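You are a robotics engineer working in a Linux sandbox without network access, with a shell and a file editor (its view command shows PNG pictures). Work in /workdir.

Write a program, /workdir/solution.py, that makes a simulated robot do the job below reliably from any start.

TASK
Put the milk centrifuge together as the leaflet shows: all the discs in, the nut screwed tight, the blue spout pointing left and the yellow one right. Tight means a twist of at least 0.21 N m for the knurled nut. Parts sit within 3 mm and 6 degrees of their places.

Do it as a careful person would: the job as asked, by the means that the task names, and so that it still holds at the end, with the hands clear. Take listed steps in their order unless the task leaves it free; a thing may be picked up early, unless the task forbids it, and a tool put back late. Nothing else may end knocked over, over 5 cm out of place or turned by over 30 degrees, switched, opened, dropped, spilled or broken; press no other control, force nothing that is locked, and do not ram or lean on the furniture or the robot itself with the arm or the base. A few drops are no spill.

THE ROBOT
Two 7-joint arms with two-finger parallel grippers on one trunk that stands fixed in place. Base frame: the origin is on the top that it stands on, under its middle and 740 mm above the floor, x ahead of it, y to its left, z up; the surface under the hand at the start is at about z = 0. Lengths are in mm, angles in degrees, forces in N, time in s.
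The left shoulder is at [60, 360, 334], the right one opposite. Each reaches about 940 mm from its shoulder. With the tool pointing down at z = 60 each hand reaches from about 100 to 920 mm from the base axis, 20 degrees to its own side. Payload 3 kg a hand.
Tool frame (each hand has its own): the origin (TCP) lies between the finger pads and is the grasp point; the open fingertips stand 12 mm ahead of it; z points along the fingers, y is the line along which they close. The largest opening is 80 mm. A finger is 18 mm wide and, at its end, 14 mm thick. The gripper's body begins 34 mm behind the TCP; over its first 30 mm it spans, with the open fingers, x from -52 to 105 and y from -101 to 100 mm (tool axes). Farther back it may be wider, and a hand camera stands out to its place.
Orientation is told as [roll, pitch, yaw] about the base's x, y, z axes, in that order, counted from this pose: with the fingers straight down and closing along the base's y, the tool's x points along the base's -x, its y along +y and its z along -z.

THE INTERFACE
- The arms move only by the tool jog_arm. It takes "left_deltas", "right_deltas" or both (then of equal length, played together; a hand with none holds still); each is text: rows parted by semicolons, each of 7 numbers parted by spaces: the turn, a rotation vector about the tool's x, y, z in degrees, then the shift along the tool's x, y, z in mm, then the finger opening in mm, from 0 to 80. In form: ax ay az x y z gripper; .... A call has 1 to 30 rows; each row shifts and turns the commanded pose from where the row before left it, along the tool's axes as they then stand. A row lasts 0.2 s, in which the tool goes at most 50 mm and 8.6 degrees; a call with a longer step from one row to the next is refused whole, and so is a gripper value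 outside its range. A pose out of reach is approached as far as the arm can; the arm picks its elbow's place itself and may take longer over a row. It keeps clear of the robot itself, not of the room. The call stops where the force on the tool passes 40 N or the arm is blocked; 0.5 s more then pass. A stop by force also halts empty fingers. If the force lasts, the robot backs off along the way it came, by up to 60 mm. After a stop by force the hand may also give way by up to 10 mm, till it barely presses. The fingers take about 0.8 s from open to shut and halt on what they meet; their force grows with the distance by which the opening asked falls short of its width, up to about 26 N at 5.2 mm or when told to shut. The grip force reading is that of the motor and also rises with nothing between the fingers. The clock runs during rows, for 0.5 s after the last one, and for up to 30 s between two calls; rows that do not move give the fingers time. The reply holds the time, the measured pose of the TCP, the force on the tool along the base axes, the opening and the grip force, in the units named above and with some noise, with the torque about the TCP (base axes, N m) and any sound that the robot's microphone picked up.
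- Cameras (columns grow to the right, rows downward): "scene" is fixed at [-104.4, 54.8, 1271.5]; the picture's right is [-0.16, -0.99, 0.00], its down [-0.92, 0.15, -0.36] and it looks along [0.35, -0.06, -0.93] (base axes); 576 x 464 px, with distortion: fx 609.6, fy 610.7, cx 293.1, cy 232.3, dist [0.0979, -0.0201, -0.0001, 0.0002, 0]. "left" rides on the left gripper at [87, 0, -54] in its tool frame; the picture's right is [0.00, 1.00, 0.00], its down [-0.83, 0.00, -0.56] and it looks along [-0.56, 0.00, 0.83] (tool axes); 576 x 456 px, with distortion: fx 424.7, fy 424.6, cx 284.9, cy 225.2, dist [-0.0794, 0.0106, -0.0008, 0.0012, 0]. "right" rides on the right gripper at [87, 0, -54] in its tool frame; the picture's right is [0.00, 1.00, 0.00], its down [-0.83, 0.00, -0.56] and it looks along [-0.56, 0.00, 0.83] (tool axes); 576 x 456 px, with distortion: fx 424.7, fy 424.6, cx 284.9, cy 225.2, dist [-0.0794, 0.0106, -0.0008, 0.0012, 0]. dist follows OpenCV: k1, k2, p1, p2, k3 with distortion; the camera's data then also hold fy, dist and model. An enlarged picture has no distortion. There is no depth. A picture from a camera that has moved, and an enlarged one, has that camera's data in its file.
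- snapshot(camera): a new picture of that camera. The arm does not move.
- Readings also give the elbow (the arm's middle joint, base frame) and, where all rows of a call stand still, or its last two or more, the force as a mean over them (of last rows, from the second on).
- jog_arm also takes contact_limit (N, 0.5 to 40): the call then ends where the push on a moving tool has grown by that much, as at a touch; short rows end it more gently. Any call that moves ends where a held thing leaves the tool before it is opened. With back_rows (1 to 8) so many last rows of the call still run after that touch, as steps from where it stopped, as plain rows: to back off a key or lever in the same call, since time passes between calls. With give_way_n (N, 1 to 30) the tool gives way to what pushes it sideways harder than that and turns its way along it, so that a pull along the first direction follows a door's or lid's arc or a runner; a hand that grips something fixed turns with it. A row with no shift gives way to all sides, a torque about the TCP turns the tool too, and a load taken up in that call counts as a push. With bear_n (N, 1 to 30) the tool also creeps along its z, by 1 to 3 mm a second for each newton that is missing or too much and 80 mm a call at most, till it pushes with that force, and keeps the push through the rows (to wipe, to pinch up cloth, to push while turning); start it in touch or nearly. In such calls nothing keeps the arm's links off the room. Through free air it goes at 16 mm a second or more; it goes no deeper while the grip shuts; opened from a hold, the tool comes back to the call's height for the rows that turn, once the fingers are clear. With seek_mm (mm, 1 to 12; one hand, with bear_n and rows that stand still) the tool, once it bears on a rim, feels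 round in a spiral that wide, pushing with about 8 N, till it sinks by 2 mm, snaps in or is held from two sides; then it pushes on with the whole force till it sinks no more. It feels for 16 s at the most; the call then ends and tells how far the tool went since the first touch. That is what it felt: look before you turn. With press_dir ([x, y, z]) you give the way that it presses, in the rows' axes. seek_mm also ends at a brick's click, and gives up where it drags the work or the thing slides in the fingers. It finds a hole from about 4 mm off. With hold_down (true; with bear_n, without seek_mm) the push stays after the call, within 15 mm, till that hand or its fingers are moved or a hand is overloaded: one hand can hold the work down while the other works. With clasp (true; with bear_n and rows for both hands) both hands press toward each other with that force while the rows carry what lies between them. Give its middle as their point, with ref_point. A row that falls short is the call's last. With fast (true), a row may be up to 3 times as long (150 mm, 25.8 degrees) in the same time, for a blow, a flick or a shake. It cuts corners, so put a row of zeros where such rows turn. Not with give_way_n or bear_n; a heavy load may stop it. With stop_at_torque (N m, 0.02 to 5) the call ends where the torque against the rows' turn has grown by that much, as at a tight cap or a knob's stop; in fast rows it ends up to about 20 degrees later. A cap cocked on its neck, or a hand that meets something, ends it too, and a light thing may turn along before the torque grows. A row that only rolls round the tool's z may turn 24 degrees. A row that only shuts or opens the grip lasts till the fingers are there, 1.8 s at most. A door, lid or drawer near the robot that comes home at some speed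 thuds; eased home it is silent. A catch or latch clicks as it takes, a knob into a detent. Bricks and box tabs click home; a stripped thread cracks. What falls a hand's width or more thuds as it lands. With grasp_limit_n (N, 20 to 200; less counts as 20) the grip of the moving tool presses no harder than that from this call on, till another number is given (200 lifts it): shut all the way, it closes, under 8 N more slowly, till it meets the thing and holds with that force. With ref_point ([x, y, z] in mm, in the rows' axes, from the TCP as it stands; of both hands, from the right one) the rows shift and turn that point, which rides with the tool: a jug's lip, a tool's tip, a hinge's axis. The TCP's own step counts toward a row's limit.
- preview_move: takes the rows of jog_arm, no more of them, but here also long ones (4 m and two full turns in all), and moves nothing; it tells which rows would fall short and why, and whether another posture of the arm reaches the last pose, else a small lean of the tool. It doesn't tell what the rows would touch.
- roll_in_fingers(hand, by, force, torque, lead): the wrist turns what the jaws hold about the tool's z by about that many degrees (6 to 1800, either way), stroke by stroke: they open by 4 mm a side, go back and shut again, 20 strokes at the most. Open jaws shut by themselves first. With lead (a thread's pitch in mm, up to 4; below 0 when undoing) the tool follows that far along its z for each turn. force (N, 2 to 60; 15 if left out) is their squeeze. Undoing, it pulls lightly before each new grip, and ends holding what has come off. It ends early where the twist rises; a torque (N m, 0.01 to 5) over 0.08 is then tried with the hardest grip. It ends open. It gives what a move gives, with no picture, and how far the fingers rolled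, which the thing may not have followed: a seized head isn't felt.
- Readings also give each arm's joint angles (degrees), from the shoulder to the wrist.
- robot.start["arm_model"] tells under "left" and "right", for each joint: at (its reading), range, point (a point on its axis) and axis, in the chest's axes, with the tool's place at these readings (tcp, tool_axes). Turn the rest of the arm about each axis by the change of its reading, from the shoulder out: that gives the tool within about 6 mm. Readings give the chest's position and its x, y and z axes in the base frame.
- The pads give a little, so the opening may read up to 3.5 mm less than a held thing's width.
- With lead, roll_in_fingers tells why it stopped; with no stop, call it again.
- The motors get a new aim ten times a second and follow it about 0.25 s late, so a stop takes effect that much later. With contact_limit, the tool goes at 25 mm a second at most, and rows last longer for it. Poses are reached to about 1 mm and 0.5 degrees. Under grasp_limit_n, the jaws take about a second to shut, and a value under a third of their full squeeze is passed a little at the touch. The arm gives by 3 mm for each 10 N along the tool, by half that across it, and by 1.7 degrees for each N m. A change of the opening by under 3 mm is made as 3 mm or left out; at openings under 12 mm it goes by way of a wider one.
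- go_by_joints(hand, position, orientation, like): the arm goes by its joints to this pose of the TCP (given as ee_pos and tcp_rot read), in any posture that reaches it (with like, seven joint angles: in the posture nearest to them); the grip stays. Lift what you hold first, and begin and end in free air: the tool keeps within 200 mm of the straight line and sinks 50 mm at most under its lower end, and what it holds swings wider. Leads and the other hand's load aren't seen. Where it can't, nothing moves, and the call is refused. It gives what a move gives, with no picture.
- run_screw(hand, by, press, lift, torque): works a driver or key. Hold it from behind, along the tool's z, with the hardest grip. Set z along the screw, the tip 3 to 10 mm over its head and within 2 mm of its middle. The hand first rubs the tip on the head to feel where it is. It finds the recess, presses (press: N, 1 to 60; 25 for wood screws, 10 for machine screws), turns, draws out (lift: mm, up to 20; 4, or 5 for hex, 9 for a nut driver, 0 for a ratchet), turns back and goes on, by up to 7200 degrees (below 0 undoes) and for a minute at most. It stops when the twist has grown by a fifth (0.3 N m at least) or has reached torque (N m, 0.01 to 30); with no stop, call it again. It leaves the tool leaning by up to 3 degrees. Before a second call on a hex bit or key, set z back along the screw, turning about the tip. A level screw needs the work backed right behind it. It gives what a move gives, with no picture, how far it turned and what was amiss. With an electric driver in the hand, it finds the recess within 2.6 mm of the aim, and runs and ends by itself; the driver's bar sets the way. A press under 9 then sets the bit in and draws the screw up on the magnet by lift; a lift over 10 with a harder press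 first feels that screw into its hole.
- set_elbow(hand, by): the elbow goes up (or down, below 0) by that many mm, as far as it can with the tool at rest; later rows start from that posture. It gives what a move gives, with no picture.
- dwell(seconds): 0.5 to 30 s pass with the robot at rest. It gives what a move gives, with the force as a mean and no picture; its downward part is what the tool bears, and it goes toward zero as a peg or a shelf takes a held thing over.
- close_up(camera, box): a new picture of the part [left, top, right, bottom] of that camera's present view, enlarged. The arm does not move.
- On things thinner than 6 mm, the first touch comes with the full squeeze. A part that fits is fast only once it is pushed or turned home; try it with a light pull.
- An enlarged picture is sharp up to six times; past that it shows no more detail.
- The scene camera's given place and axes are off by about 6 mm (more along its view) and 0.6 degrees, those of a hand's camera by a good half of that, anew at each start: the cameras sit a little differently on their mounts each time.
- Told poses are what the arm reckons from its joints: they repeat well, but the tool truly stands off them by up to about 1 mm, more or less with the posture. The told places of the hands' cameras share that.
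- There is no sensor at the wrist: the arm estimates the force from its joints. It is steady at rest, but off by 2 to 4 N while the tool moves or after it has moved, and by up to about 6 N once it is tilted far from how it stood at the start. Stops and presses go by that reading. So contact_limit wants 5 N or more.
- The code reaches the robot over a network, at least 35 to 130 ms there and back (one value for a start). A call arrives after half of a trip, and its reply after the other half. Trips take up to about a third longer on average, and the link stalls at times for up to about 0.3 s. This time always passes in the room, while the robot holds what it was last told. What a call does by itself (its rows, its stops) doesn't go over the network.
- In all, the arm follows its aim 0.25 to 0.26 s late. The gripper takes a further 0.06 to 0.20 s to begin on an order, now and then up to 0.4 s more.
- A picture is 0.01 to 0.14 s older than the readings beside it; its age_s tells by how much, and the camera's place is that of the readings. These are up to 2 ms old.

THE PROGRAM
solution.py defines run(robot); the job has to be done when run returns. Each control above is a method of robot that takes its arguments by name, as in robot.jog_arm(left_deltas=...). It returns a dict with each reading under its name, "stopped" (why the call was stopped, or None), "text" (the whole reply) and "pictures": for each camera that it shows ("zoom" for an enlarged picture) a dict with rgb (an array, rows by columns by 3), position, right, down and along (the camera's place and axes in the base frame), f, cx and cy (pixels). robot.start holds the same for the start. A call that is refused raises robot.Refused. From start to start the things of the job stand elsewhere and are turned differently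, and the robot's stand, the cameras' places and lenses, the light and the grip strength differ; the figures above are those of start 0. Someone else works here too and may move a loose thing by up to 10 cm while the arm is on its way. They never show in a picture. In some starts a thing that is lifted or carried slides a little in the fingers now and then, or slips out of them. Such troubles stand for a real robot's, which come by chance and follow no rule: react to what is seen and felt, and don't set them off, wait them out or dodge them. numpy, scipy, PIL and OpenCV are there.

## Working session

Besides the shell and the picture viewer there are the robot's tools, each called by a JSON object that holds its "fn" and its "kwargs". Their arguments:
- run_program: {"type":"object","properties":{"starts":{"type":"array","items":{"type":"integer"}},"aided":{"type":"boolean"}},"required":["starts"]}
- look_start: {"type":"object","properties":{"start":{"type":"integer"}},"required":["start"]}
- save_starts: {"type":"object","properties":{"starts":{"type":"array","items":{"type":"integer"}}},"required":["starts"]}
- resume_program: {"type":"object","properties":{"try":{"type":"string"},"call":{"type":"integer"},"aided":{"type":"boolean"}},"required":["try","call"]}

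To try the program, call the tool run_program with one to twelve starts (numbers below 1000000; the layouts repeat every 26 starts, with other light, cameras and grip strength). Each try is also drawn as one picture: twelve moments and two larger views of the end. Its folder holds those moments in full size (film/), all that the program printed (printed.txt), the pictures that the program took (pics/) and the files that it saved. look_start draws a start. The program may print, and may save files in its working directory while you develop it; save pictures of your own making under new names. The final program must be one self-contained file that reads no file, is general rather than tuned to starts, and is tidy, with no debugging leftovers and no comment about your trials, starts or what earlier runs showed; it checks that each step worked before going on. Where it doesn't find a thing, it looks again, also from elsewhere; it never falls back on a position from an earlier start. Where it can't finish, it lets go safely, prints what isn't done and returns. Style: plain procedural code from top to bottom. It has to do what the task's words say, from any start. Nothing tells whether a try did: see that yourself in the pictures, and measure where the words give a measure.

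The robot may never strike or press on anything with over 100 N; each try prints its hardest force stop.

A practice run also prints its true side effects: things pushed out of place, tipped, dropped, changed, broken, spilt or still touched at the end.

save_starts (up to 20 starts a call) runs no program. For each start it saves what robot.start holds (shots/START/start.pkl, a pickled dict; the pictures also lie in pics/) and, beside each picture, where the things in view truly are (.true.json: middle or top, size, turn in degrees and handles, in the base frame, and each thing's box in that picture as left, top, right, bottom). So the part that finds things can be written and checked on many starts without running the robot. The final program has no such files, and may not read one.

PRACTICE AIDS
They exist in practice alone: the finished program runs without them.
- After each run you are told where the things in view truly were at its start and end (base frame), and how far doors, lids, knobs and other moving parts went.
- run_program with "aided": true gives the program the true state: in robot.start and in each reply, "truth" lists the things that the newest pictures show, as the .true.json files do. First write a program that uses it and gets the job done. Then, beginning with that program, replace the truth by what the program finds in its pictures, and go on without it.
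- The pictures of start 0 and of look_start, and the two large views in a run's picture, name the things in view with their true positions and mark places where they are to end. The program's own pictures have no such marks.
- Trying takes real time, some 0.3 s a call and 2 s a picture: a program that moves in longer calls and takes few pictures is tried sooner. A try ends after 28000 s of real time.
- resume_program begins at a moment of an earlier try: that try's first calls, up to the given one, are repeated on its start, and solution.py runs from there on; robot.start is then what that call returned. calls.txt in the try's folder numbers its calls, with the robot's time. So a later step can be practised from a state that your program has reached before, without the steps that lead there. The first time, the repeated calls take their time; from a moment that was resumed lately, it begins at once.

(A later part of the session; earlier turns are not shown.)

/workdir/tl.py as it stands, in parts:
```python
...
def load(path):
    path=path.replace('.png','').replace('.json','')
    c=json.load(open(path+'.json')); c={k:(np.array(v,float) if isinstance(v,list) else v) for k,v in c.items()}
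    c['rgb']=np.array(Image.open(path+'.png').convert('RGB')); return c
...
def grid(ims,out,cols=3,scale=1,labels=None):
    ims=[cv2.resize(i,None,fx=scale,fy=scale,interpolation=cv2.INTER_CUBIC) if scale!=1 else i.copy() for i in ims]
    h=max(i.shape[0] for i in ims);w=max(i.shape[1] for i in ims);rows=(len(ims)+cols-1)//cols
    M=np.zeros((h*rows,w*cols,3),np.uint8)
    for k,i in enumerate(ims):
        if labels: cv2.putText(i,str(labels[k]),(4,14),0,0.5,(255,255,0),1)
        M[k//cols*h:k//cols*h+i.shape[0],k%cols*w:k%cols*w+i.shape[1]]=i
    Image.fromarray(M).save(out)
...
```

```bash
cd /workdir && ls && ls src runs && cat src/a_head.py src/c_arm.py t_survey.py
```

```text
ba0.py
ba1.py
cal0.pkl
kin.py
mini.py
mont.py
pics
prof.py
runs
shots
solution.py
src
start0
t_survey.py
tl.py
v
runs:
002_start0
003_start0
004_start0
005_start0
006_start0
007_start0
008_start0
008_start5
008_start7

src:
a_head.py
c_arm.py
"""Puts the milk centrifuge together.

The hand cameras are calibrated on the bolted-down machine, the table is surveyed, and then each
part in turn is measured from close by, picked up, measured again in the fingers, lowered onto
the machine by touch and checked where it sits. Lengths are in mm, angles in degrees.
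"""
from types import SimpleNamespace as Record

import cv2
import numpy as np
from scipy.optimize import least_squares
from scipy.spatial.transform import Rotation

HANDS = ('left', 'right')
OTHER = {'left': 'right', 'right': 'left'}
X, Y, Z = np.eye(3)

# What the program knows at the moment; run() fills it.
now = Record()


# ---------------------------------------------------------------- geometry

def turn(axis, degrees):
    """Rotation matrices about a base axis (0, 1 or 2)."""
    a = np.radians(np.asarray(degrees, float))
    i, j = (axis + 1) % 3, (axis + 2) % 3
    R = np.zeros(a.shape + (3, 3))
    R[..., axis, axis] = 1
    R[..., i, i] = R[..., j, j] = np.cos(a)
    R[..., j, i] = np.sin(a)
    R[..., i, j] = -np.sin(a)
    return R


def spin(vector):
    return Rotation.from_rotvec(vector, degrees=True).as_matrix()


def spin_of(R):
    return Rotation.from_matrix(R).as_rotvec(degrees=True)


def pose(place, R=np.eye(3)):
    T = np.eye(4)
    T[:3, :3], T[:3, 3] = R, place
    return T


def apply(T, points):
    return np.asarray(points, float) @ T[:3, :3].T + T[:3, 3]


def raised(T, height):
    return pose(T[:3, 3] + height * Z, T[:3, :3])


def heading(degrees):
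    return turn(2, degrees)[..., 0]


def yaw_of(T):
    return np.degrees(np.arctan2(T[1, 0], T[0, 0]))


def tilt_of(T):
    return np.degrees(np.arccos(min(T[2, 2], 1.0)))


def wrap(degrees, period=360):
    return (degrees + period / 2) % period - period / 2


def length(v):
    return np.linalg.norm(v, axis=-1)


def unit(v):
    return v / (length(v)[..., None] + 1e-12)


def apart(A, B):
    """The level distance between two poses."""
    return length(A[:2, 3] - B[:2, 3])


# ---------------------------------------------------------------- the arms

DOWN = np.diag([-1.0, 1.0, -1.0])
MIRROR = {'right': np.eye(3), 'left': np.diag([1.0, -1.0, 1.0])}
SHOULDER = np.array([60.0, -360.0, 334.0])
UPPER_ARM, FOREARM, WRIST = np.array([[82.5, 0, 316], [-82.5, 0, 384], [-88, 0, 207]])
PARKED = np.array([-5.0, -62, 0, 112, 0, 130, -90])
FINGER_AHEAD = 12.0

# Balls (link, x, y, z, radius) that cover an arm; link 6 is the tool.
BALLS = np.array(
    [(1, 0, y, 0, 58) for y in (-70, 0, 70)]
    + [(0, 0, y, -70, 56) for y in (-35, 35)]
    + [(2, x, 0, z, 62) for x, z in ((0, 90), (0, 170), (30, 240))]
    + [(3, 0, y, 0, 60) for y in (-55, 55)]
    + [(4, 0, 0, z, 58) for z in (-290, -220)]
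    + [(4, 0, y, z, 40) for y in (-80, 80) for z in (-140, -70)]
    + [(4, 0, y, 0, 52) for y in (-75, 0, 75)]
    + [(6, 0, 0, z, 47) for z in (-245, -200, -160, -125)]
    + [(6, 0, y, -120, 26) for y in (-72, 72)]
    + [(6, 0, y, z, r) for y in (-80, -48, -16, 16, 48, 80) for z, r in ((-55, 24), (-85, 24))]
    + [(6, -38, 0, -66, 25), (6, 88, 0, -56, 21), (6, 52, 0, -78, 14)], float)
NEAR_BALLS, FAR_BALLS = slice(0, 8), slice(12, None)
HAND_BALLS = slice(19, None)
# Posts (x, y, radius, top) of the robot's own: the two feet and the mast.
ROBOT_POSTS = np.array([(x, y, r, top) for y in (-360, 360)
                        for x, r, top in ((60, 58, 250), (58, 72, 40), (-20, 90, 130))]
                       + [(-45, 0, 45, 1300), (0, 0, 60, 110)], float)


def pointing(yaw, pitch=0.0):
    """The tool's axes with the fingers down; a pitch swings them toward the camera's side."""
    return turn(2, yaw) @ turn(1, pitch) @ DOWN


def links(hand, q):
    """The origins and axes of the seven links for joint angles q (..., 7)."""
    q = np.asarray(q, float)
    R = [turn(2, q[..., 0])]
    for k in range(1, 7):
        R.append(R[-1] @ turn(1 if k % 2 else 2, q[..., k]))
    shoulder = np.broadcast_to(SHOULDER, q.shape[:-1] + (3,))
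    elbow = shoulder + R[2] @ UPPER_ARM
    wrist = elbow + R[3] @ FOREARM
    origins = [shoulder, shoulder, shoulder, elbow, wrist, wrist, wrist + R[5] @ WRIST]
    M = MIRROR[hand]
    return np.stack(origins, -2) @ M, M @ np.stack(R, -3) @ M


def tool_at(hand, q):
    origins, axes = links(hand, q)
    return pose(origins[6], axes[6])


def postures(hand, T, last=np.arange(-204.0, 116, 4)):
    """All joint angles that put the tool at T, for the given angles of the last joint."""
    M = MIRROR[hand]
    R6 = M @ T[:3, :3] @ M @ turn(2, -last)
    reach = M @ T[:3, 3] - R6 @ WRIST - SHOULDER
    a, b = length(UPPER_ARM), length(FOREARM)
    bend = np.arctan2(UPPER_ARM[0], UPPER_ARM[2]) - np.arctan2(FOREARM[0], FOREARM[2])
    found = []
    with np.errstate(invalid='ignore'):
        q4 = np.degrees(np.arccos((length(reach) ** 2 - a * a - b * b) / (2 * a * b)) + bend)
        d4, d6 = turn(1, -q4) @ UPPER_ARM + FOREARM, np.einsum('nji,nj->ni', R6, reach)
        twist = np.arcsin(-d6[:, 1] / d4[:, 0])
    for q5 in (twist, np.copysign(np.pi, twist) - twist):
        q6 = np.arctan2(d4[:, 0] * np.cos(q5), d4[:, 2]) - np.arctan2(d6[:, 0], d6[:, 2])
        q5, q6 = np.degrees(q5), wrap(np.degrees(q6) - 80) + 80
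        R3 = R6 @ turn(1, -q6) @ turn(2, -q5) @ turn(1, -q4)
        for s in (1, -1):
            shoulder = [np.arctan2(s * R3[:, 1, 2], s * R3[:, 0, 2]),
                        s * np.arccos(np.clip(R3[:, 2, 2], -1, 1)),
                        np.arctan2(s * R3[:, 2, 1], -s * R3[:, 2, 0])]
            found.append(np.column_stack([*np.degrees(shoulder), q4, q5, q6, last]))
    q = np.vstack(found)
    return q[slack(q) > 0.5]


def slack(q):
    """How far the joints are from their ends."""
    return np.minimum(q - now.limits[:, 0], now.limits[:, 1] - q).min(-1)


def arm_balls(hand, q, extra=np.zeros((0, 4))):
    """The middles and radii of the balls round an arm and round what rides on its tool."""
    table = np.vstack([BALLS, np.column_stack([np.full(len(extra), 6), extra])])
    origins, axes = links(hand, q)
    link = table[:, 0].astype(int)
    middles = origins[..., link, :] + np.einsum('...kij,kj->...ki', axes[..., link, :, :], table[:, 1:4])
    return middles, table[:, 4]


def finger_balls(opening):
    return np.array([(0, s * (opening / 2 + y), z, r) for s in (-1, 1)
                     for y, z, r in ((7, 2, 11), (13, -14, 11), (18, -27, 12))])


def post_gaps(middles, radii, posts):
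    """The least gap between any ball and any upright post (x, y, radius, top)."""
    side = np.hypot(middles[..., 0, None] - posts[:, 0], middles[..., 1, None] - posts[:, 1]) - posts[:, 2]
    above = middles[..., 2, None] - posts[:, 3]
    gap = np.hypot(np.maximum(side, 0), np.maximum(above, 0)) + np.minimum(np.maximum(side, above), 0)
    return (gap.min(-1) - radii).min(-1)


def ball_gaps(middles, radii, others, other_radii):
    gap = length(middles[..., :, None, :] - others[..., None, :, :]) - other_radii
    return (gap.min(-1) - radii).min(-1)


def robot_gap(hand, middles, radii):
    """The least gap between an arm and the rest of the robot."""
    far, far_radii = middles[..., FAR_BALLS, :], radii[FAR_BALLS]
    others = arm_balls(OTHER[hand], joints(OTHER[hand]), finger_balls(80))
    return np.minimum.reduce([
        ball_gaps(far, far_radii, middles[..., NEAR_BALLS, :], radii[NEAR_BALLS]),
        ball_gaps(middles[..., 5:, :], radii[5:], *others),
        post_gaps(middles[..., 6:, :], radii[6:], ROBOT_POSTS)])


def room_gap(middles, radii, posts):
    """The least gap between balls and the walls, the leaflet and the given posts."""
    gap = post_gaps(middles, radii, posts)
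    for planes in now.solids:
        outside = (middles @ planes[:, :3].T - planes[:, 3]).max(-1)
        gap = np.minimum(gap, (outside - radii).min(-1))
    return gap


def gaps(hand, q, extra, posts):
    """For each posture: its gaps to the robot, to the room and to the table top."""
    middles, radii = arm_balls(hand, q, extra)
    middles = middles.astype(np.float32)
    moving, moving_radii = middles[..., 6:, :], radii[6:]
    return np.stack([robot_gap(hand, middles, radii), room_gap(moving, moving_radii, posts),
                     (moving[..., 2] - moving_radii).min(-1)], -1)


def way(hand, goal, extra, posts):
    """Postures that lead from the present one to the goal in straight joint moves, or None.

    The way keeps a wide berth, and stays above all loose things, except near its two ends.
    """
    ends = np.array([joints(hand), goal])
    end_gaps, end_tools = gaps(hand, ends, extra, posts), links(hand, ends)[0][:, 6]

    def clear(a, b):
        q = np.linspace(a, b, int(np.abs(b - a).max() / 2.5) + 2)
        tools = links(hand, q)[0][:, 6]
        ramps = end_gaps - 3 + length(tools[:, None] - end_tools)[..., None] * (0.1, 0.1, 0.25)
        need = np.minimum(ramps.min(1), (18, 30, 105))
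        return all(np.all(gaps(hand, q[k::3], extra, posts) >= need[k::3]) for k in range(min(3, len(q))))

    def shortened(route):
        short = [route[0]]
        while len(route) > 1:
            far = next(k for k in range(len(route) - 1, 0, -1) if k == 1 or clear(route[0], route[k]))
            short.append(route[far])
            route = route[far:]
        return short[1:]

    def above(q, height):
        options = postures(hand, raised(tool_at(hand, q), height), q[6] + np.arange(-12.0, 13, 3))
        return options[length(options - q).argmin()] if len(options) else q

    if clear(*ends):
        return [goal]
    for height in (60, 130, 220, 320):
        top = end_tools[:, 2].min() + height
        route = [ends[0], *(above(q, max(top - p[2], 20)) for q, p in zip(ends, end_tools)), goal]
        if all(clear(a, b) for a, b in zip(route, route[1:])):
            return shortened(route)

    # Two trees of postures grow from the ends until they see each other.
    trees, parents = [[ends[0]], [goal]], [[None], [None]]
    low = np.maximum(ends.min(0) - (40, 40, 40, 60, 60, 50, 30), now.limits[:, 0] + 4)
    high = np.minimum(ends.max(0) + (40, 40, 40, 15, 60, 50, 30), now.limits[:, 1] - 4)
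    for step in range(1500):
        side = step % 2
        aim = now.dice.uniform(low, high)
        near = length(np.array(trees[side]) - aim).argmin()
        start = trees[side][near]
        new = start + (aim - start) * min(1, now.dice.uniform(15, 70) / length(aim - start))
        if not clear(start, new):
            continue
        trees[side].append(new)
        parents[side].append(near)
        match = length(np.array(trees[1 - side]) - new).argmin()
        if clear(new, trees[1 - side][match]):
            halves = [[], []]
            for s, k in ((side, len(trees[side]) - 1), (1 - side, match)):
                while k is not None:
                    halves[s].append(trees[s][k])
                    k = parents[s][k]
            return shortened(halves[0][::-1] + halves[1])
    return None


def pieces(hand, a, b):
    """Splits a joint move until the tool's path is nearly straight in each piece."""
    path = links(hand, np.linspace(a, b, 15))[0][:, 6]
    line = np.linspace(path[0], path[-1], 15)
    if length(path - line).max() < 130 and path[:, 2].min() > line[:, 2].min() - 30:
        return [b]
    return pieces(hand, a, (a + b) / 2) + pieces(hand, (a + b) / 2, b)

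import pickle
def joints(hand): return np.array(now.reading[hand+'_joint angles'],float)
def call(name,**kw):
    r=getattr(now.robot,name)(**kw); now.reading.update(r); return r
def goq(hand,q,posts):
    route=way(hand,q,finger_balls(80),posts)
    assert route is not None
    for b in route:
        for c in pieces(hand,joints(hand),b):
            T=tool_at(hand,c)
            try:
                r=call('go_by_joints',hand=hand,position=T[:3,3].tolist(),orientation=Rotation.from_matrix(T[:3,:3]@DOWN).as_euler('xyz',degrees=True).tolist(),like=c.tolist())
                if r['stopped']: print(r['stopped'])
            except now.robot.Refused as e:
                print('refused',hand,c.round(),e);return
def best(hand,T,posts):
    Q=postures(hand,T)
    if not len(Q): return None
    g=gaps(hand,Q,finger_balls(80),posts)
    s=np.minimum(slack(Q),20)+0.5*np.minimum(g[:,:2].min(1),40)-0.08*np.abs(Q[:,[0,2,4]]).sum(1)-1000*(g.min(1)<5)
    return Q[s.argmax()] if s.max()>-500 else None
def run(robot):
    now.robot=robot;now.reading=dict(robot.start);now.limits=np.array(robot.start['arm_model']['right']['range']);now.dice=np.random.default_rng(0)
    now.solids=[np.array([[-1,0,0,-860.]])]
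    posts=np.array([[0,0,1,1.]])
    call('jog_arm',left_deltas='0 0 0 0 0 -40 80;'*2+'0 0 0 0 0 -30 80',right_deltas='0 0 0 0 0 -40 80;'*2+'0 0 0 0 0 -30 80')
    for h in HANDS: goq(h,PARKED,posts)
    D={'truth':[]}
    def snap(cam,name):
        r=robot.snapshot(camera=cam);p=r['pictures'][cam];p['joints']={h:joints(h) for h in HANDS};p['reading']={k:v for k,v in now.reading.items() if k.endswith(('ee_pos','tcp_rot'))};D[name]=p;D['truth']+=r.get('truth',[]) if isinstance(r.get('truth'),list) else [r.get('truth')];return p
    c=snap('scene','scene')
    hsv=cv2.cvtColor(c['rgb'],cv2.COLOR_RGB2HSV)
    m=((hsv[...,0]>45)&(hsv[...,0]<88)&(hsv[...,1]>60)).astype(np.uint8)
    m=cv2.morphologyEx(m,cv2.MORPH_CLOSE,np.ones((5,5)))
    n,l,st,ce=cv2.connectedComponentsWithStats(m);bb=(0,)
    for k in range(1,n):
        d=np.array([(ce[k][0]-c['cx'])/c['f'],(ce[k][1]-c['cy'])/c['f'],1])@np.array([c['right'],c['down'],c['along']]);p=c['position']+d*(45-c['position'][2])/d[2]
        if abs(p[1])<350 and p[0]<450 and st[k,4]>bb[0]: bb=(st[k,4],p[0],p[1])
    mx,my=bb[1:];print('machine',mx,my)
    now.solids+=[np.array([[0,1,0,my-680]]),np.array([[-1,0,0,-560],[0,0,1,290.]])]
    posts=np.array([[mx,my,80,170.]])
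    for h in HANDS:
        s=1 if h=='left' else -1
        i=0
        for x,y in [(290,150),(290,430),(560,430),(560,150)]:
            R=pointing(0,34.2)
            q=best(h,pose(np.array([x,my+s*y,520])-R@[87,0,-54],R),posts)
            if q is None: print('no posture',h,x,y);continue
            goq(h,q,posts);snap(h,f'survey_{h}_{i}');i+=1
        i=0
        y0=-s*45
        for z,yaw,pitch in [(330,0,20),(235,0,0),(235,-100,0),(235,100,0)]:
            q=best(h,pose([mx,my,z],pointing(y0+yaw,pitch)),posts)
            if q is None: print('no posture',h,z,yaw);continue
            goq(h,q,posts);snap(h,f'cal_{h}_{i}');i+=1
        goq(h,PARKED,posts)
    D['start']={k:v for k,v in robot.start.items() if k!='pictures'}
    D['start_pictures']={k:{a:b for a,b in v.items() if a!='rgb'} for k,v in robot.start['pictures'].items()}
    pickle.dump(D,open('survey.pkl','wb'))
```

```bash
cd /workdir && cat tl.py mini.py ba1.py mont.py
```

```text
import numpy as np, json, cv2
from PIL import Image
def load(path):
    path=path.replace('.png','').replace('.json','')
    c=json.load(open(path+'.json')); c={k:(np.array(v,float) if isinstance(v,list) else v) for k,v in c.items()}
    c['rgb']=np.array(Image.open(path+'.png').convert('RGB')); return c
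def axes(c): return np.array([c['right'],c['down'],c['along']],float)
def proj(c,P):
    Q=(np.asarray(P,float)-c['position'])@axes(c).T
    x=Q[...,0]/Q[...,2];y=Q[...,1]/Q[...,2]
    if 'dist' in c:
        k1,k2,p1,p2,k3=c['dist'];r2=x*x+y*y;s=1+r2*(k1+r2*(k2+r2*k3))
        x,y=x*s+2*p1*x*y+p2*(r2+2*x*x),y*s+p1*(r2+2*y*y)+2*p2*x*y
    return np.stack([c['cx']+c['f']*x,c['cy']+c.get('fy',c['f'])*y],-1)
def ray(c,uv):
    uv=np.asarray(uv,float);x0=(uv[...,0]-c['cx'])/c['f'];y0=(uv[...,1]-c['cy'])/c.get('fy',c['f']);x,y=x0,y0
    if 'dist' in c:
        k1,k2,p1,p2,k3=c['dist']
        for _ in range(8):
            r2=x*x+y*y;s=1+r2*(k1+r2*(k2+r2*k3))
            x,y=(x0-2*p1*x*y-p2*(r2+2*x*x))/s,(y0-p1*(r2+2*y*y)-2*p2*x*y)/s
    return np.stack([x,y,np.ones_like(x)],-1)@axes(c)
def atz(c,uv,z):
    d=ray(c,uv);return c['position']+d*((z-c['position'][2])/d[...,2])[...,None]
def grid(ims,out,cols=3,scale=1,labels=None):
    ims=[cv2.resize(i,None,fx=scale,fy=scale,interpolation=cv2.INTER_CUBIC) if scale!=1 else i.copy() for i in ims]
    h=max(i.shape[0] for i in ims);w=max(i.shape[1] for i in ims);rows=(len(ims)+cols-1)//cols
    M=np.zeros((h*rows,w*cols,3),np.uint8)
    for k,i in enumerate(ims):
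        if labels: cv2.putText(i,str(labels[k]),(4,14),0,0.5,(255,255,0),1)
        M[k//cols*h:k//cols*h+i.shape[0],k%cols*w:k%cols*w+i.shape[1]]=i
    Image.fromarray(M).save(out)
from scipy.spatial.transform import Rotation as Rot
def grads(c,s=1.0):
    I=cv2.GaussianBlur(np.sqrt(c['rgb'].astype(np.float32)+8)*12,(0,0),s)
    return cv2.Sobel(I,cv2.CV_32F,1,0,scale=1/8),cv2.Sobel(I,cv2.CV_32F,0,1,scale=1/8)
def samp(I,uv):
    sh=uv.shape[:-1];n=int(np.prod(sh));W=1024;pad=(-n)%W
    u=np.concatenate([uv.reshape(-1,2),np.zeros((pad,2))]).astype(np.float32).reshape(-1,W,2)
    o=cv2.remap(I,u,None,cv2.INTER_LINEAR)
    return o.reshape((-1,)+I.shape[2:])[:n].reshape(sh+I.shape[2:])
def circ(xy,r,z,n=90):
    a=np.linspace(0,2*np.pi,n,endpoint=False);r=np.asarray(r,float)[...,None];z=np.asarray(z,float)[...,None]
    P=np.stack(np.broadcast_arrays(xy[0]+r*np.cos(a),xy[1]+r*np.sin(a),z),-1)
    T=np.stack([-np.sin(a),np.cos(a),0*a],-1)
    return P,T
def cscore(c,g,xy,r,z,n=90,cap=8):
    P,T=circ(xy,r,z,n);uv=proj(c,P);t=proj(c,P+0.1*T)-uv;t/=np.linalg.norm(t,axis=-1,keepdims=True)
    gn=samp(g[0],uv)*t[...,1:2]-samp(g[1],uv)*t[...,0:1];gt=samp(g[0],uv)*t[...,0:1]+samp(g[1],uv)*t[...,1:2]
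    m=np.maximum(np.linalg.norm(gn,axis=-1)-2*np.linalg.norm(gt,axis=-1),0)
    return (m/(m+cap)).mean(-1)
def draw(c,xy,cs,scale=1):
    im=c['rgb'].copy()
    if scale!=1: im=cv2.resize(im,None,fx=scale,fy=scale,interpolation=cv2.INTER_CUBIC)
    for r,z in cs:
        for u in (proj(c,circ(xy,r,z,60)[0])+0.5)*scale-0.5: 
            if 0<=u[0]<im.shape[1]-1 and 0<=u[1]<im.shape[0]-1: im[int(round(u[1])),int(round(u[0]))]=(0,255,0)
    return im
def peaks(views,xy,rr,zz,step=0.25,s=1.0,n=90,top=14,xys=None):
    R,Z=np.meshgrid(np.arange(rr[0],rr[1],step),np.arange(zz[0],zz[1],step))
    S=0
    for k,c in enumerate(views):
        g=grads(c,s);S=S+np.concatenate([cscore(c,g,xy if xys is None else xys[k],R[i:i+20],Z[i:i+20],n) for i in range(0,len(R),20)])/len(views)
    from scipy.ndimage import maximum_filter
    m=(S==maximum_filter(S,size=(int(1.5/step)|1,int(0.8/step)|1)))
    idx=np.argsort(-S[m])[:top]
    return [(float(R[m][i].round(2)),float(Z[m][i].round(2)),round(float(S[m][i]),2)) for i in idx],S
def corrected(c,x):
    """x: shift and turn of the camera in its own axes"""
    A=axes(c);d=dict(c);d['position']=c['position']+np.array(x[:3])@A
    A2=Rot.from_rotvec(x[3:6],degrees=True).as_matrix().T@A
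    d['right'],d['down'],d['along']=A2;return d
def edgepts(c,g,xy,r,z,w=4,n=90,thr=3):
    P,T=circ(xy,r,z,n);uv=proj(c,P);t=proj(c,P+0.1*T)-uv;t/=np.linalg.norm(t,axis=-1,keepdims=True);nr=np.stack([t[:,1],-t[:,0]],-1)
    o=np.arange(-w,w+.01,0.25);U=uv[:,None]+o[None,:,None]*nr[:,None]
    m=np.linalg.norm(samp(g[0],U)*nr[:,None,0:1]+samp(g[1],U)*nr[:,None,1:2],axis=-1)
    k=m.argmax(1);ok=(k>0)&(k<len(o)-1)&(m.max(1)>thr)
    return np.linspace(0,2*np.pi,n,endpoint=False)[ok],U[np.arange(n),k][ok],nr[ok]
import numpy as np, time, pickle
from scipy.spatial.transform import Rotation as Rot
R0=np.diag([-1.,1,-1])
S={};CMD={}
def upd(r):
    S.update({k:v for k,v in r.items() if k not in('pictures',)})
    return r
def pose(h):
    return np.array(S[h+'_ee_pos'],float), Rot.from_euler('xyz',S[h+'_tcp_rot'],degrees=True).as_matrix()@R0
def ori(yaw,pitch=0,roll=0):
    return Rot.from_euler('z',yaw,degrees=True).as_matrix()@Rot.from_euler('xy',[roll,pitch],degrees=True).as_matrix()@R0
def move(robot,h,p1,R1,g=80,hold=0,step=45,**kw):
    p,R=pose(h); p1=np.array(p1,float)
    rv=Rot.from_matrix(R.T@R1).as_rotvec(degrees=True)
    n=int(max(1,np.ceil(np.linalg.norm(p1-p)/step),np.ceil(np.linalg.norm(rv)/8)))
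    rows=[];Rc=R
    for i in range(n):
        d=Rc.T@(p1-p)/n
        rows.append(' '.join('%.3f'%v for v in [*(rv/n),*d,g]))
        Rc=Rc@Rot.from_rotvec(rv/n,degrees=True).as_matrix()
    rows+=['0 0 0 0 0 0 %.1f'%g]*hold
    r=upd(robot.jog_arm(**{h+'_deltas':';'.join(rows)},**kw))
    CMD[h]=None if r['stopped'] else (p1,R1)
    if np.linalg.norm(pose(h)[0]-p1)>3: print({k:v for k,v in r.items() if not k.startswith(('left_','right_','chest','text'))},S[h+'_joint angles'])
    print('move',h,p1.round(1),'->',S[h+'_ee_pos'],S[h+'_tcp_rot'],r['stopped'],'t',S['time'],S[h+'_force'],S[h+'_width'],S[h+'_grip_force'])
    return r
CAMP=np.array([87,0,-54.]);CAMA=np.array([-0.5623,0,0.8269])
def lookat(robot,h,T,d,yaw=0,pitch=0):
    R=ori(yaw,-pitch)
    return move(robot,h,np.array(T,float)-R@(CAMP+d*CAMA),R,hold=2)
SH={}
def zoom(robot,h,name,size,d):
    w=size/d*425/2
    r=robot.close_up(camera=h,box=[int(285-w*1.25),int(225-w),int(285+w*1.25),int(225+w)])
    SH[name]=r['pictures']['zoom'];SH[name]['tool']=pose(h)
def snap(robot,h,name):
    SH[name]=robot.snapshot(camera=h)['pictures'][h];SH[name]['tool']=pose(h) if h!='scene' else None
def goq(robot,h,q):
    P,R=frames(h,q)
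    t=S['time']
    try:
        r=upd(robot.go_by_joints(hand=h,position=[float(v) for v in P[6]],orientation=[float(v) for v in Rot.from_matrix(R[6]@R0).as_euler('xyz',degrees=True)],like=[float(v) for v in q]))
    except robot.Refused as e:
        print('REFUSED',h,np.round(q),e);return False
    print('goq',h,np.round(q),'->',np.round(np.array(S[h+'_joint angles'])-q,1),(pose(h)[0]-P[6]).round(1),round(S['time']-t,1),{k:v for k,v in r.items() if not k.startswith(('left','right','chest','text','time','pictures'))})
    return True
def best(h,p,R,w=0.1):
    Q=postures(h,np.array(p,float),R)
    if len(Q)==0: print('no posture',p);return None
    m=np.minimum(np.minimum(Q-LIMITS[:,0],LIMITS[:,1]-Q).min(1),25)-w*np.abs(Q[:,[0,2,4]]).sum(1)
    return Q[m.argmax()]
def golook(robot,h,T,d,yaw=0,pitch=0):
    R=ori(yaw,-pitch)
    q=best(h,np.array(T,float)-R@(CAMP+d*CAMA),R)
    return q is not None and goq(robot,h,q)
def prev(robot,h,p1,R1):
    p,R=pose(h)
    rv=Rot.from_matrix(R.T@R1).as_rotvec(degrees=True);d=R.T@(np.array(p1,float)-p)
    return robot.preview_move(**{h+'_deltas':' '.join('%.3f'%v for v in [*rv,*d,80])})['text']
from tl import *
import pickle
from scipy.optimize import least_squares
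np.set_printoptions(precision=2,suppress=True,linewidth=150)
SH=pickle.load(open('runs/005_start0/shots.pkl','rb'))
CS=np.array([(40.8,78.8),(44,76.8),(10,81.6),(5.1,156),(3.2,158)])
def search(c,xy,CS,span=8,step=0.5,s=1.2):
    g=grads(c,s);best=(0,)
    for dx in np.arange(-span,span+.01,step):
        for dy in np.arange(-span,span+.01,step):
            v=cscore(c,g,(xy[0]+dx,xy[1]+dy),CS[:,0],CS[:,1],40).mean()
            if v>best[0]: best=(v,xy[0]+dx,xy[1]+dy)
    return best
if __name__=='__main__':
  out={}
  for h,x0 in (('right',[-2.1,3.65,0.5,0,0,0]),('left',[0]*6)):
    cs=[SH[f'calz_{h}_{i}'] for i in range(7)]
    X=np.concatenate([x0,[309.3,-100.6],CS[:,1],CS[:,0]])
    for it in range(3):
        obs=[]
        C=np.stack([X[13:18],X[8:13]],1)
        for c in cs:
            cc=corrected(c,X[:6]);b=search(cc,X[6:8],C,8 if it==0 else 1,0.5 if it==0 else 0.2);g=grads(c,1)
            for k,(r,z) in enumerate(C):
                a,u,nr=edgepts(cc,g,b[1:],r,z,2.5 if it==0 else 1.5,60,4);obs.append((c,k,a,u,nr))
        def res(x):
            return np.concatenate([((proj(corrected(c,x[:6]),np.stack([x[6]+x[13+k]*np.cos(a),x[7]+x[13+k]*np.sin(a),x[8+k]+0*a],-1))-u)*nr).sum(1) for c,k,a,u,nr in obs]+[x[:3]/1,x[3:6]/0.1])
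        o=least_squares(res,X,loss='soft_l1',f_scale=0.7);X=o.x;print(h,X,np.abs(o.fun).mean())
    out[h]=X
  pickle.dump(out,open('cal0.pkl','wb'))
import sys
from PIL import Image
def mont(files,out,cols=2,scale=1.0):
    ims=[Image.open(f).convert('RGB') for f in files]
    ims=[i.resize((int(i.width*scale),int(i.height*scale)),Image.LANCZOS) for i in ims]
    w=max(i.width for i in ims);h=max(i.height for i in ims)
    rows=(len(ims)+cols-1)//cols
    M=Image.new('RGB',(w*cols,h*rows))
    for k,i in enumerate(ims): M.paste(i,((k%cols)*w,(k//cols)*h))
    M.save(out)
if __name__=='__main__':
    mont(sys.argv[4:],sys.argv[1],int(sys.argv[2]),float(sys.argv[3]))
```

```bash
cd /workdir && cat > look1.py <<'E'
from tl import *
import pickle,sys
D=pickle.load(open(f'runs/008_start{sys.argv[1]}/survey.pkl','rb'))
ks=[k for k in D if k.startswith('survey')]+['scene']
grid([D[k]['rgb'] for k in ks],'v/s.png',3,1,ks)
ks=[k for k in D if k.startswith('cal')]
grid([D[k]['rgb'] for k in ks],'v/c.png',3,1,ks)
print({k:v for k,v in D['scene'].items() if k!='rgb'})
E
python3 look1.py 0; cat shots/0/pics/*scene*.true.json | head -c 3000; ls runs/008_start0 runs/008_start0/*/ | head -60
```

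```text
{'position': array([-104.4,   54.8, 1271.5]), 'right': array([-0.1563, -0.9877,  0.    ]), 'down': array([-0.9224,  0.146 , -0.3577]), 'along': array([ 0.3533, -0.0559, -0.9338]), 'f': 609.6, 'cx': 293.1, 'cy': 232.3, 'fy': 610.7, 'dist': array([ 0.0979, -0.0201, -0.0001,  0.0002,  0.    ]), 'model': 'radial', 'age_s': 0.119, 'joints': {'left': array([11.5, -2.7,  5.2, 95.8,  0.2, 86.8, 16.7]), 'right': array([  1.9, -36.9,   4.1, 130. ,   2.4,  86.7,   5. ])}, 'reading': {'left_ee_pos': [580.6, 202.7, 508.0], 'left_tcp_rot': [0.0, -0.1, 0.0], 'right_ee_pos': [410.4, -313.1, 490.3], 'right_tcp_rot': [0.0, -0.1, 0.0]}}
{"time_s": 0.0, "things": [{"name": "bowl base", "centre": [509.0, 10.0, 28.0], "size": [72.0, 72.0, 56.0], "yaw": 114.0, "tilt": 0, "foot_top_z": [0.0, 56.0], "box": [256, 171, 288, 200]}, {"name": "rubber ring", "centre": [609.0, 452.0, 4.0], "size": [71.0, 71.0, 8.0], "yaw": 42.0, "tilt": 0, "foot_top_z": [0.0, 8.0], "box": [61, 160, 90, 189]}, {"name": "feed cone", "centre": [534.0, 328.0, 24.0], "size": [56.0, 56.0, 48.0], "yaw": -1.0, "tilt": 0, "foot_top_z": [0.0, 48.0], "box": [119, 182, 144, 208]}, {"name": "cone disc", "centre": [215.0, 288.0, 7.0], "size": [58.0, 58.0, 13.0], "yaw": 165.0, "tilt": 0, "foot_top_z": [0.0, 13.0], "box": [147, 318, 175, 346]}, {"name": "cone disc", "centre": [299.0, 231.0, 25.0], "size": [58.0, 58.0, 13.0], "yaw": -90.0, "tilt": 0, "foot_top_z": [18.0, 32.0], "box": [169, 273, 197, 300]}, {"name": "cone disc", "centre": [299.0, 149.0, 25.0], "size": [58.0, 58.0, 13.0], "yaw": -90.0, "tilt": 0, "foot_top_z": [18.0, 32.0], "box": [208, 267, 236, 293]}, {"name": "cone disc", "centre": [259.0, 22.0, 11.0], "size": [58.0, 58.0, 13.0], "yaw": 141.0, "tilt": 9, "foot_top_z": [0.0, 22.0], "box": [271, 276, 297, 304]},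 {"name": "cone disc", "centre": [381.0, 313.0, 25.0], "size": [58.0, 58.0, 13.0], "yaw": -90.0, "tilt": 0, "foot_top_z": [18.0, 32.0], "box": [128, 243, 155, 269]}, {"name": "cone disc", "centre": [381.0, 231.0, 25.0], "size": [58.0, 58.0, 13.0], "yaw": -90.0, "tilt": 0, "foot_top_z": [18.0, 32.0], "box": [166, 237, 193, 263]}, {"name": "cone disc", "centre": [381.0, 149.0, 25.0], "size": [58.0, 58.0, 13.0], "yaw": -90.0, "tilt": 0, "foot_top_z": [18.0, 32.0], "box": [204, 231, 231, 257]}, {"name": "brass top disc", "centre": [397.0, -3.0, 11.0], "size": [58.0, 58.0, 22.0], "yaw": -42.0, "tilt": 0, "foot_top_z": [0.0, 22.0], "box": [272, 218, 299, 243]}, {"name": "bowl hood", "centre": [558.0, 218.0, 26.0], "size": [72.0, 72.0, 52.0], "yaw": -132.0, "tilt": 0, "foot_top_z": [0.0, 52.0], "box": [161, 160, 195, 194]}, {"name": "skim milk spout", "centre": [207.0, -313.0, 26.0], "size": [153.0, 97.0, 52.0], "yaw": -69.0, "tilt": 0, "foot_top_z": [0.0, 52.0], "box": [412, 254, 484, 309]}, {"name": "cream spout", "centre": [205.0, -540.0, 19.0], "size": [153.0, 97.0, 38.0], "yaw": -143.0, "tilt": 0, "foot_top_z": [0.0, 38.0], "box": [515, 239, 569, 283]}, {"name": "float chamber", "centre": [445.0, -184.0, 21.0], "size": [97.0, 97.0, 42.0], "yaw": -143.0, "tilt": 0, "foot_top_z": [0.0, 42.0], "box": [340, 171, 385, 217]}, {"name": "red float", "centre": [616.0, -504.0, 8.0], "size": [50.0, 50.0, 16.0], "yaw": 138.0, "tilt": 0, "foot_top_z": [0.0, 16.0]}]}runs/008_start0:
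calls.txt
film
film.png
pics
printed.txt
solution.py
survey.pkl

runs/008_start0/film/:
00_0s.png
01_2s.png
02_7s.png
03_13s.png
04_18s.png
05_26s.png
06_26s.png
07_32s.png
08_37s.png
09_42s.png
10_51s.png
11_53s.png

runs/008_start0/pics/:
000_left.json
000_left.png
000_right.json
000_right.png
000_scene.json
000_scene.png
004_scene.json
004_scene.png
006_left.json
006_left.png
008_left.json
008_left.png
011_left.json
011_left.png
013_left.json
013_left.png
017_left.json
017_left.png
019_left.json
019_left.png
021_left.json
021_left.png
024_left.json
024_left.png
029_right.json
029_right.png
032_right.json
032_right.png
034_right.json
034_right.png
036_right.json
036_right.png
039_right.json
039_right.png
042_right.json
042_right.png
```

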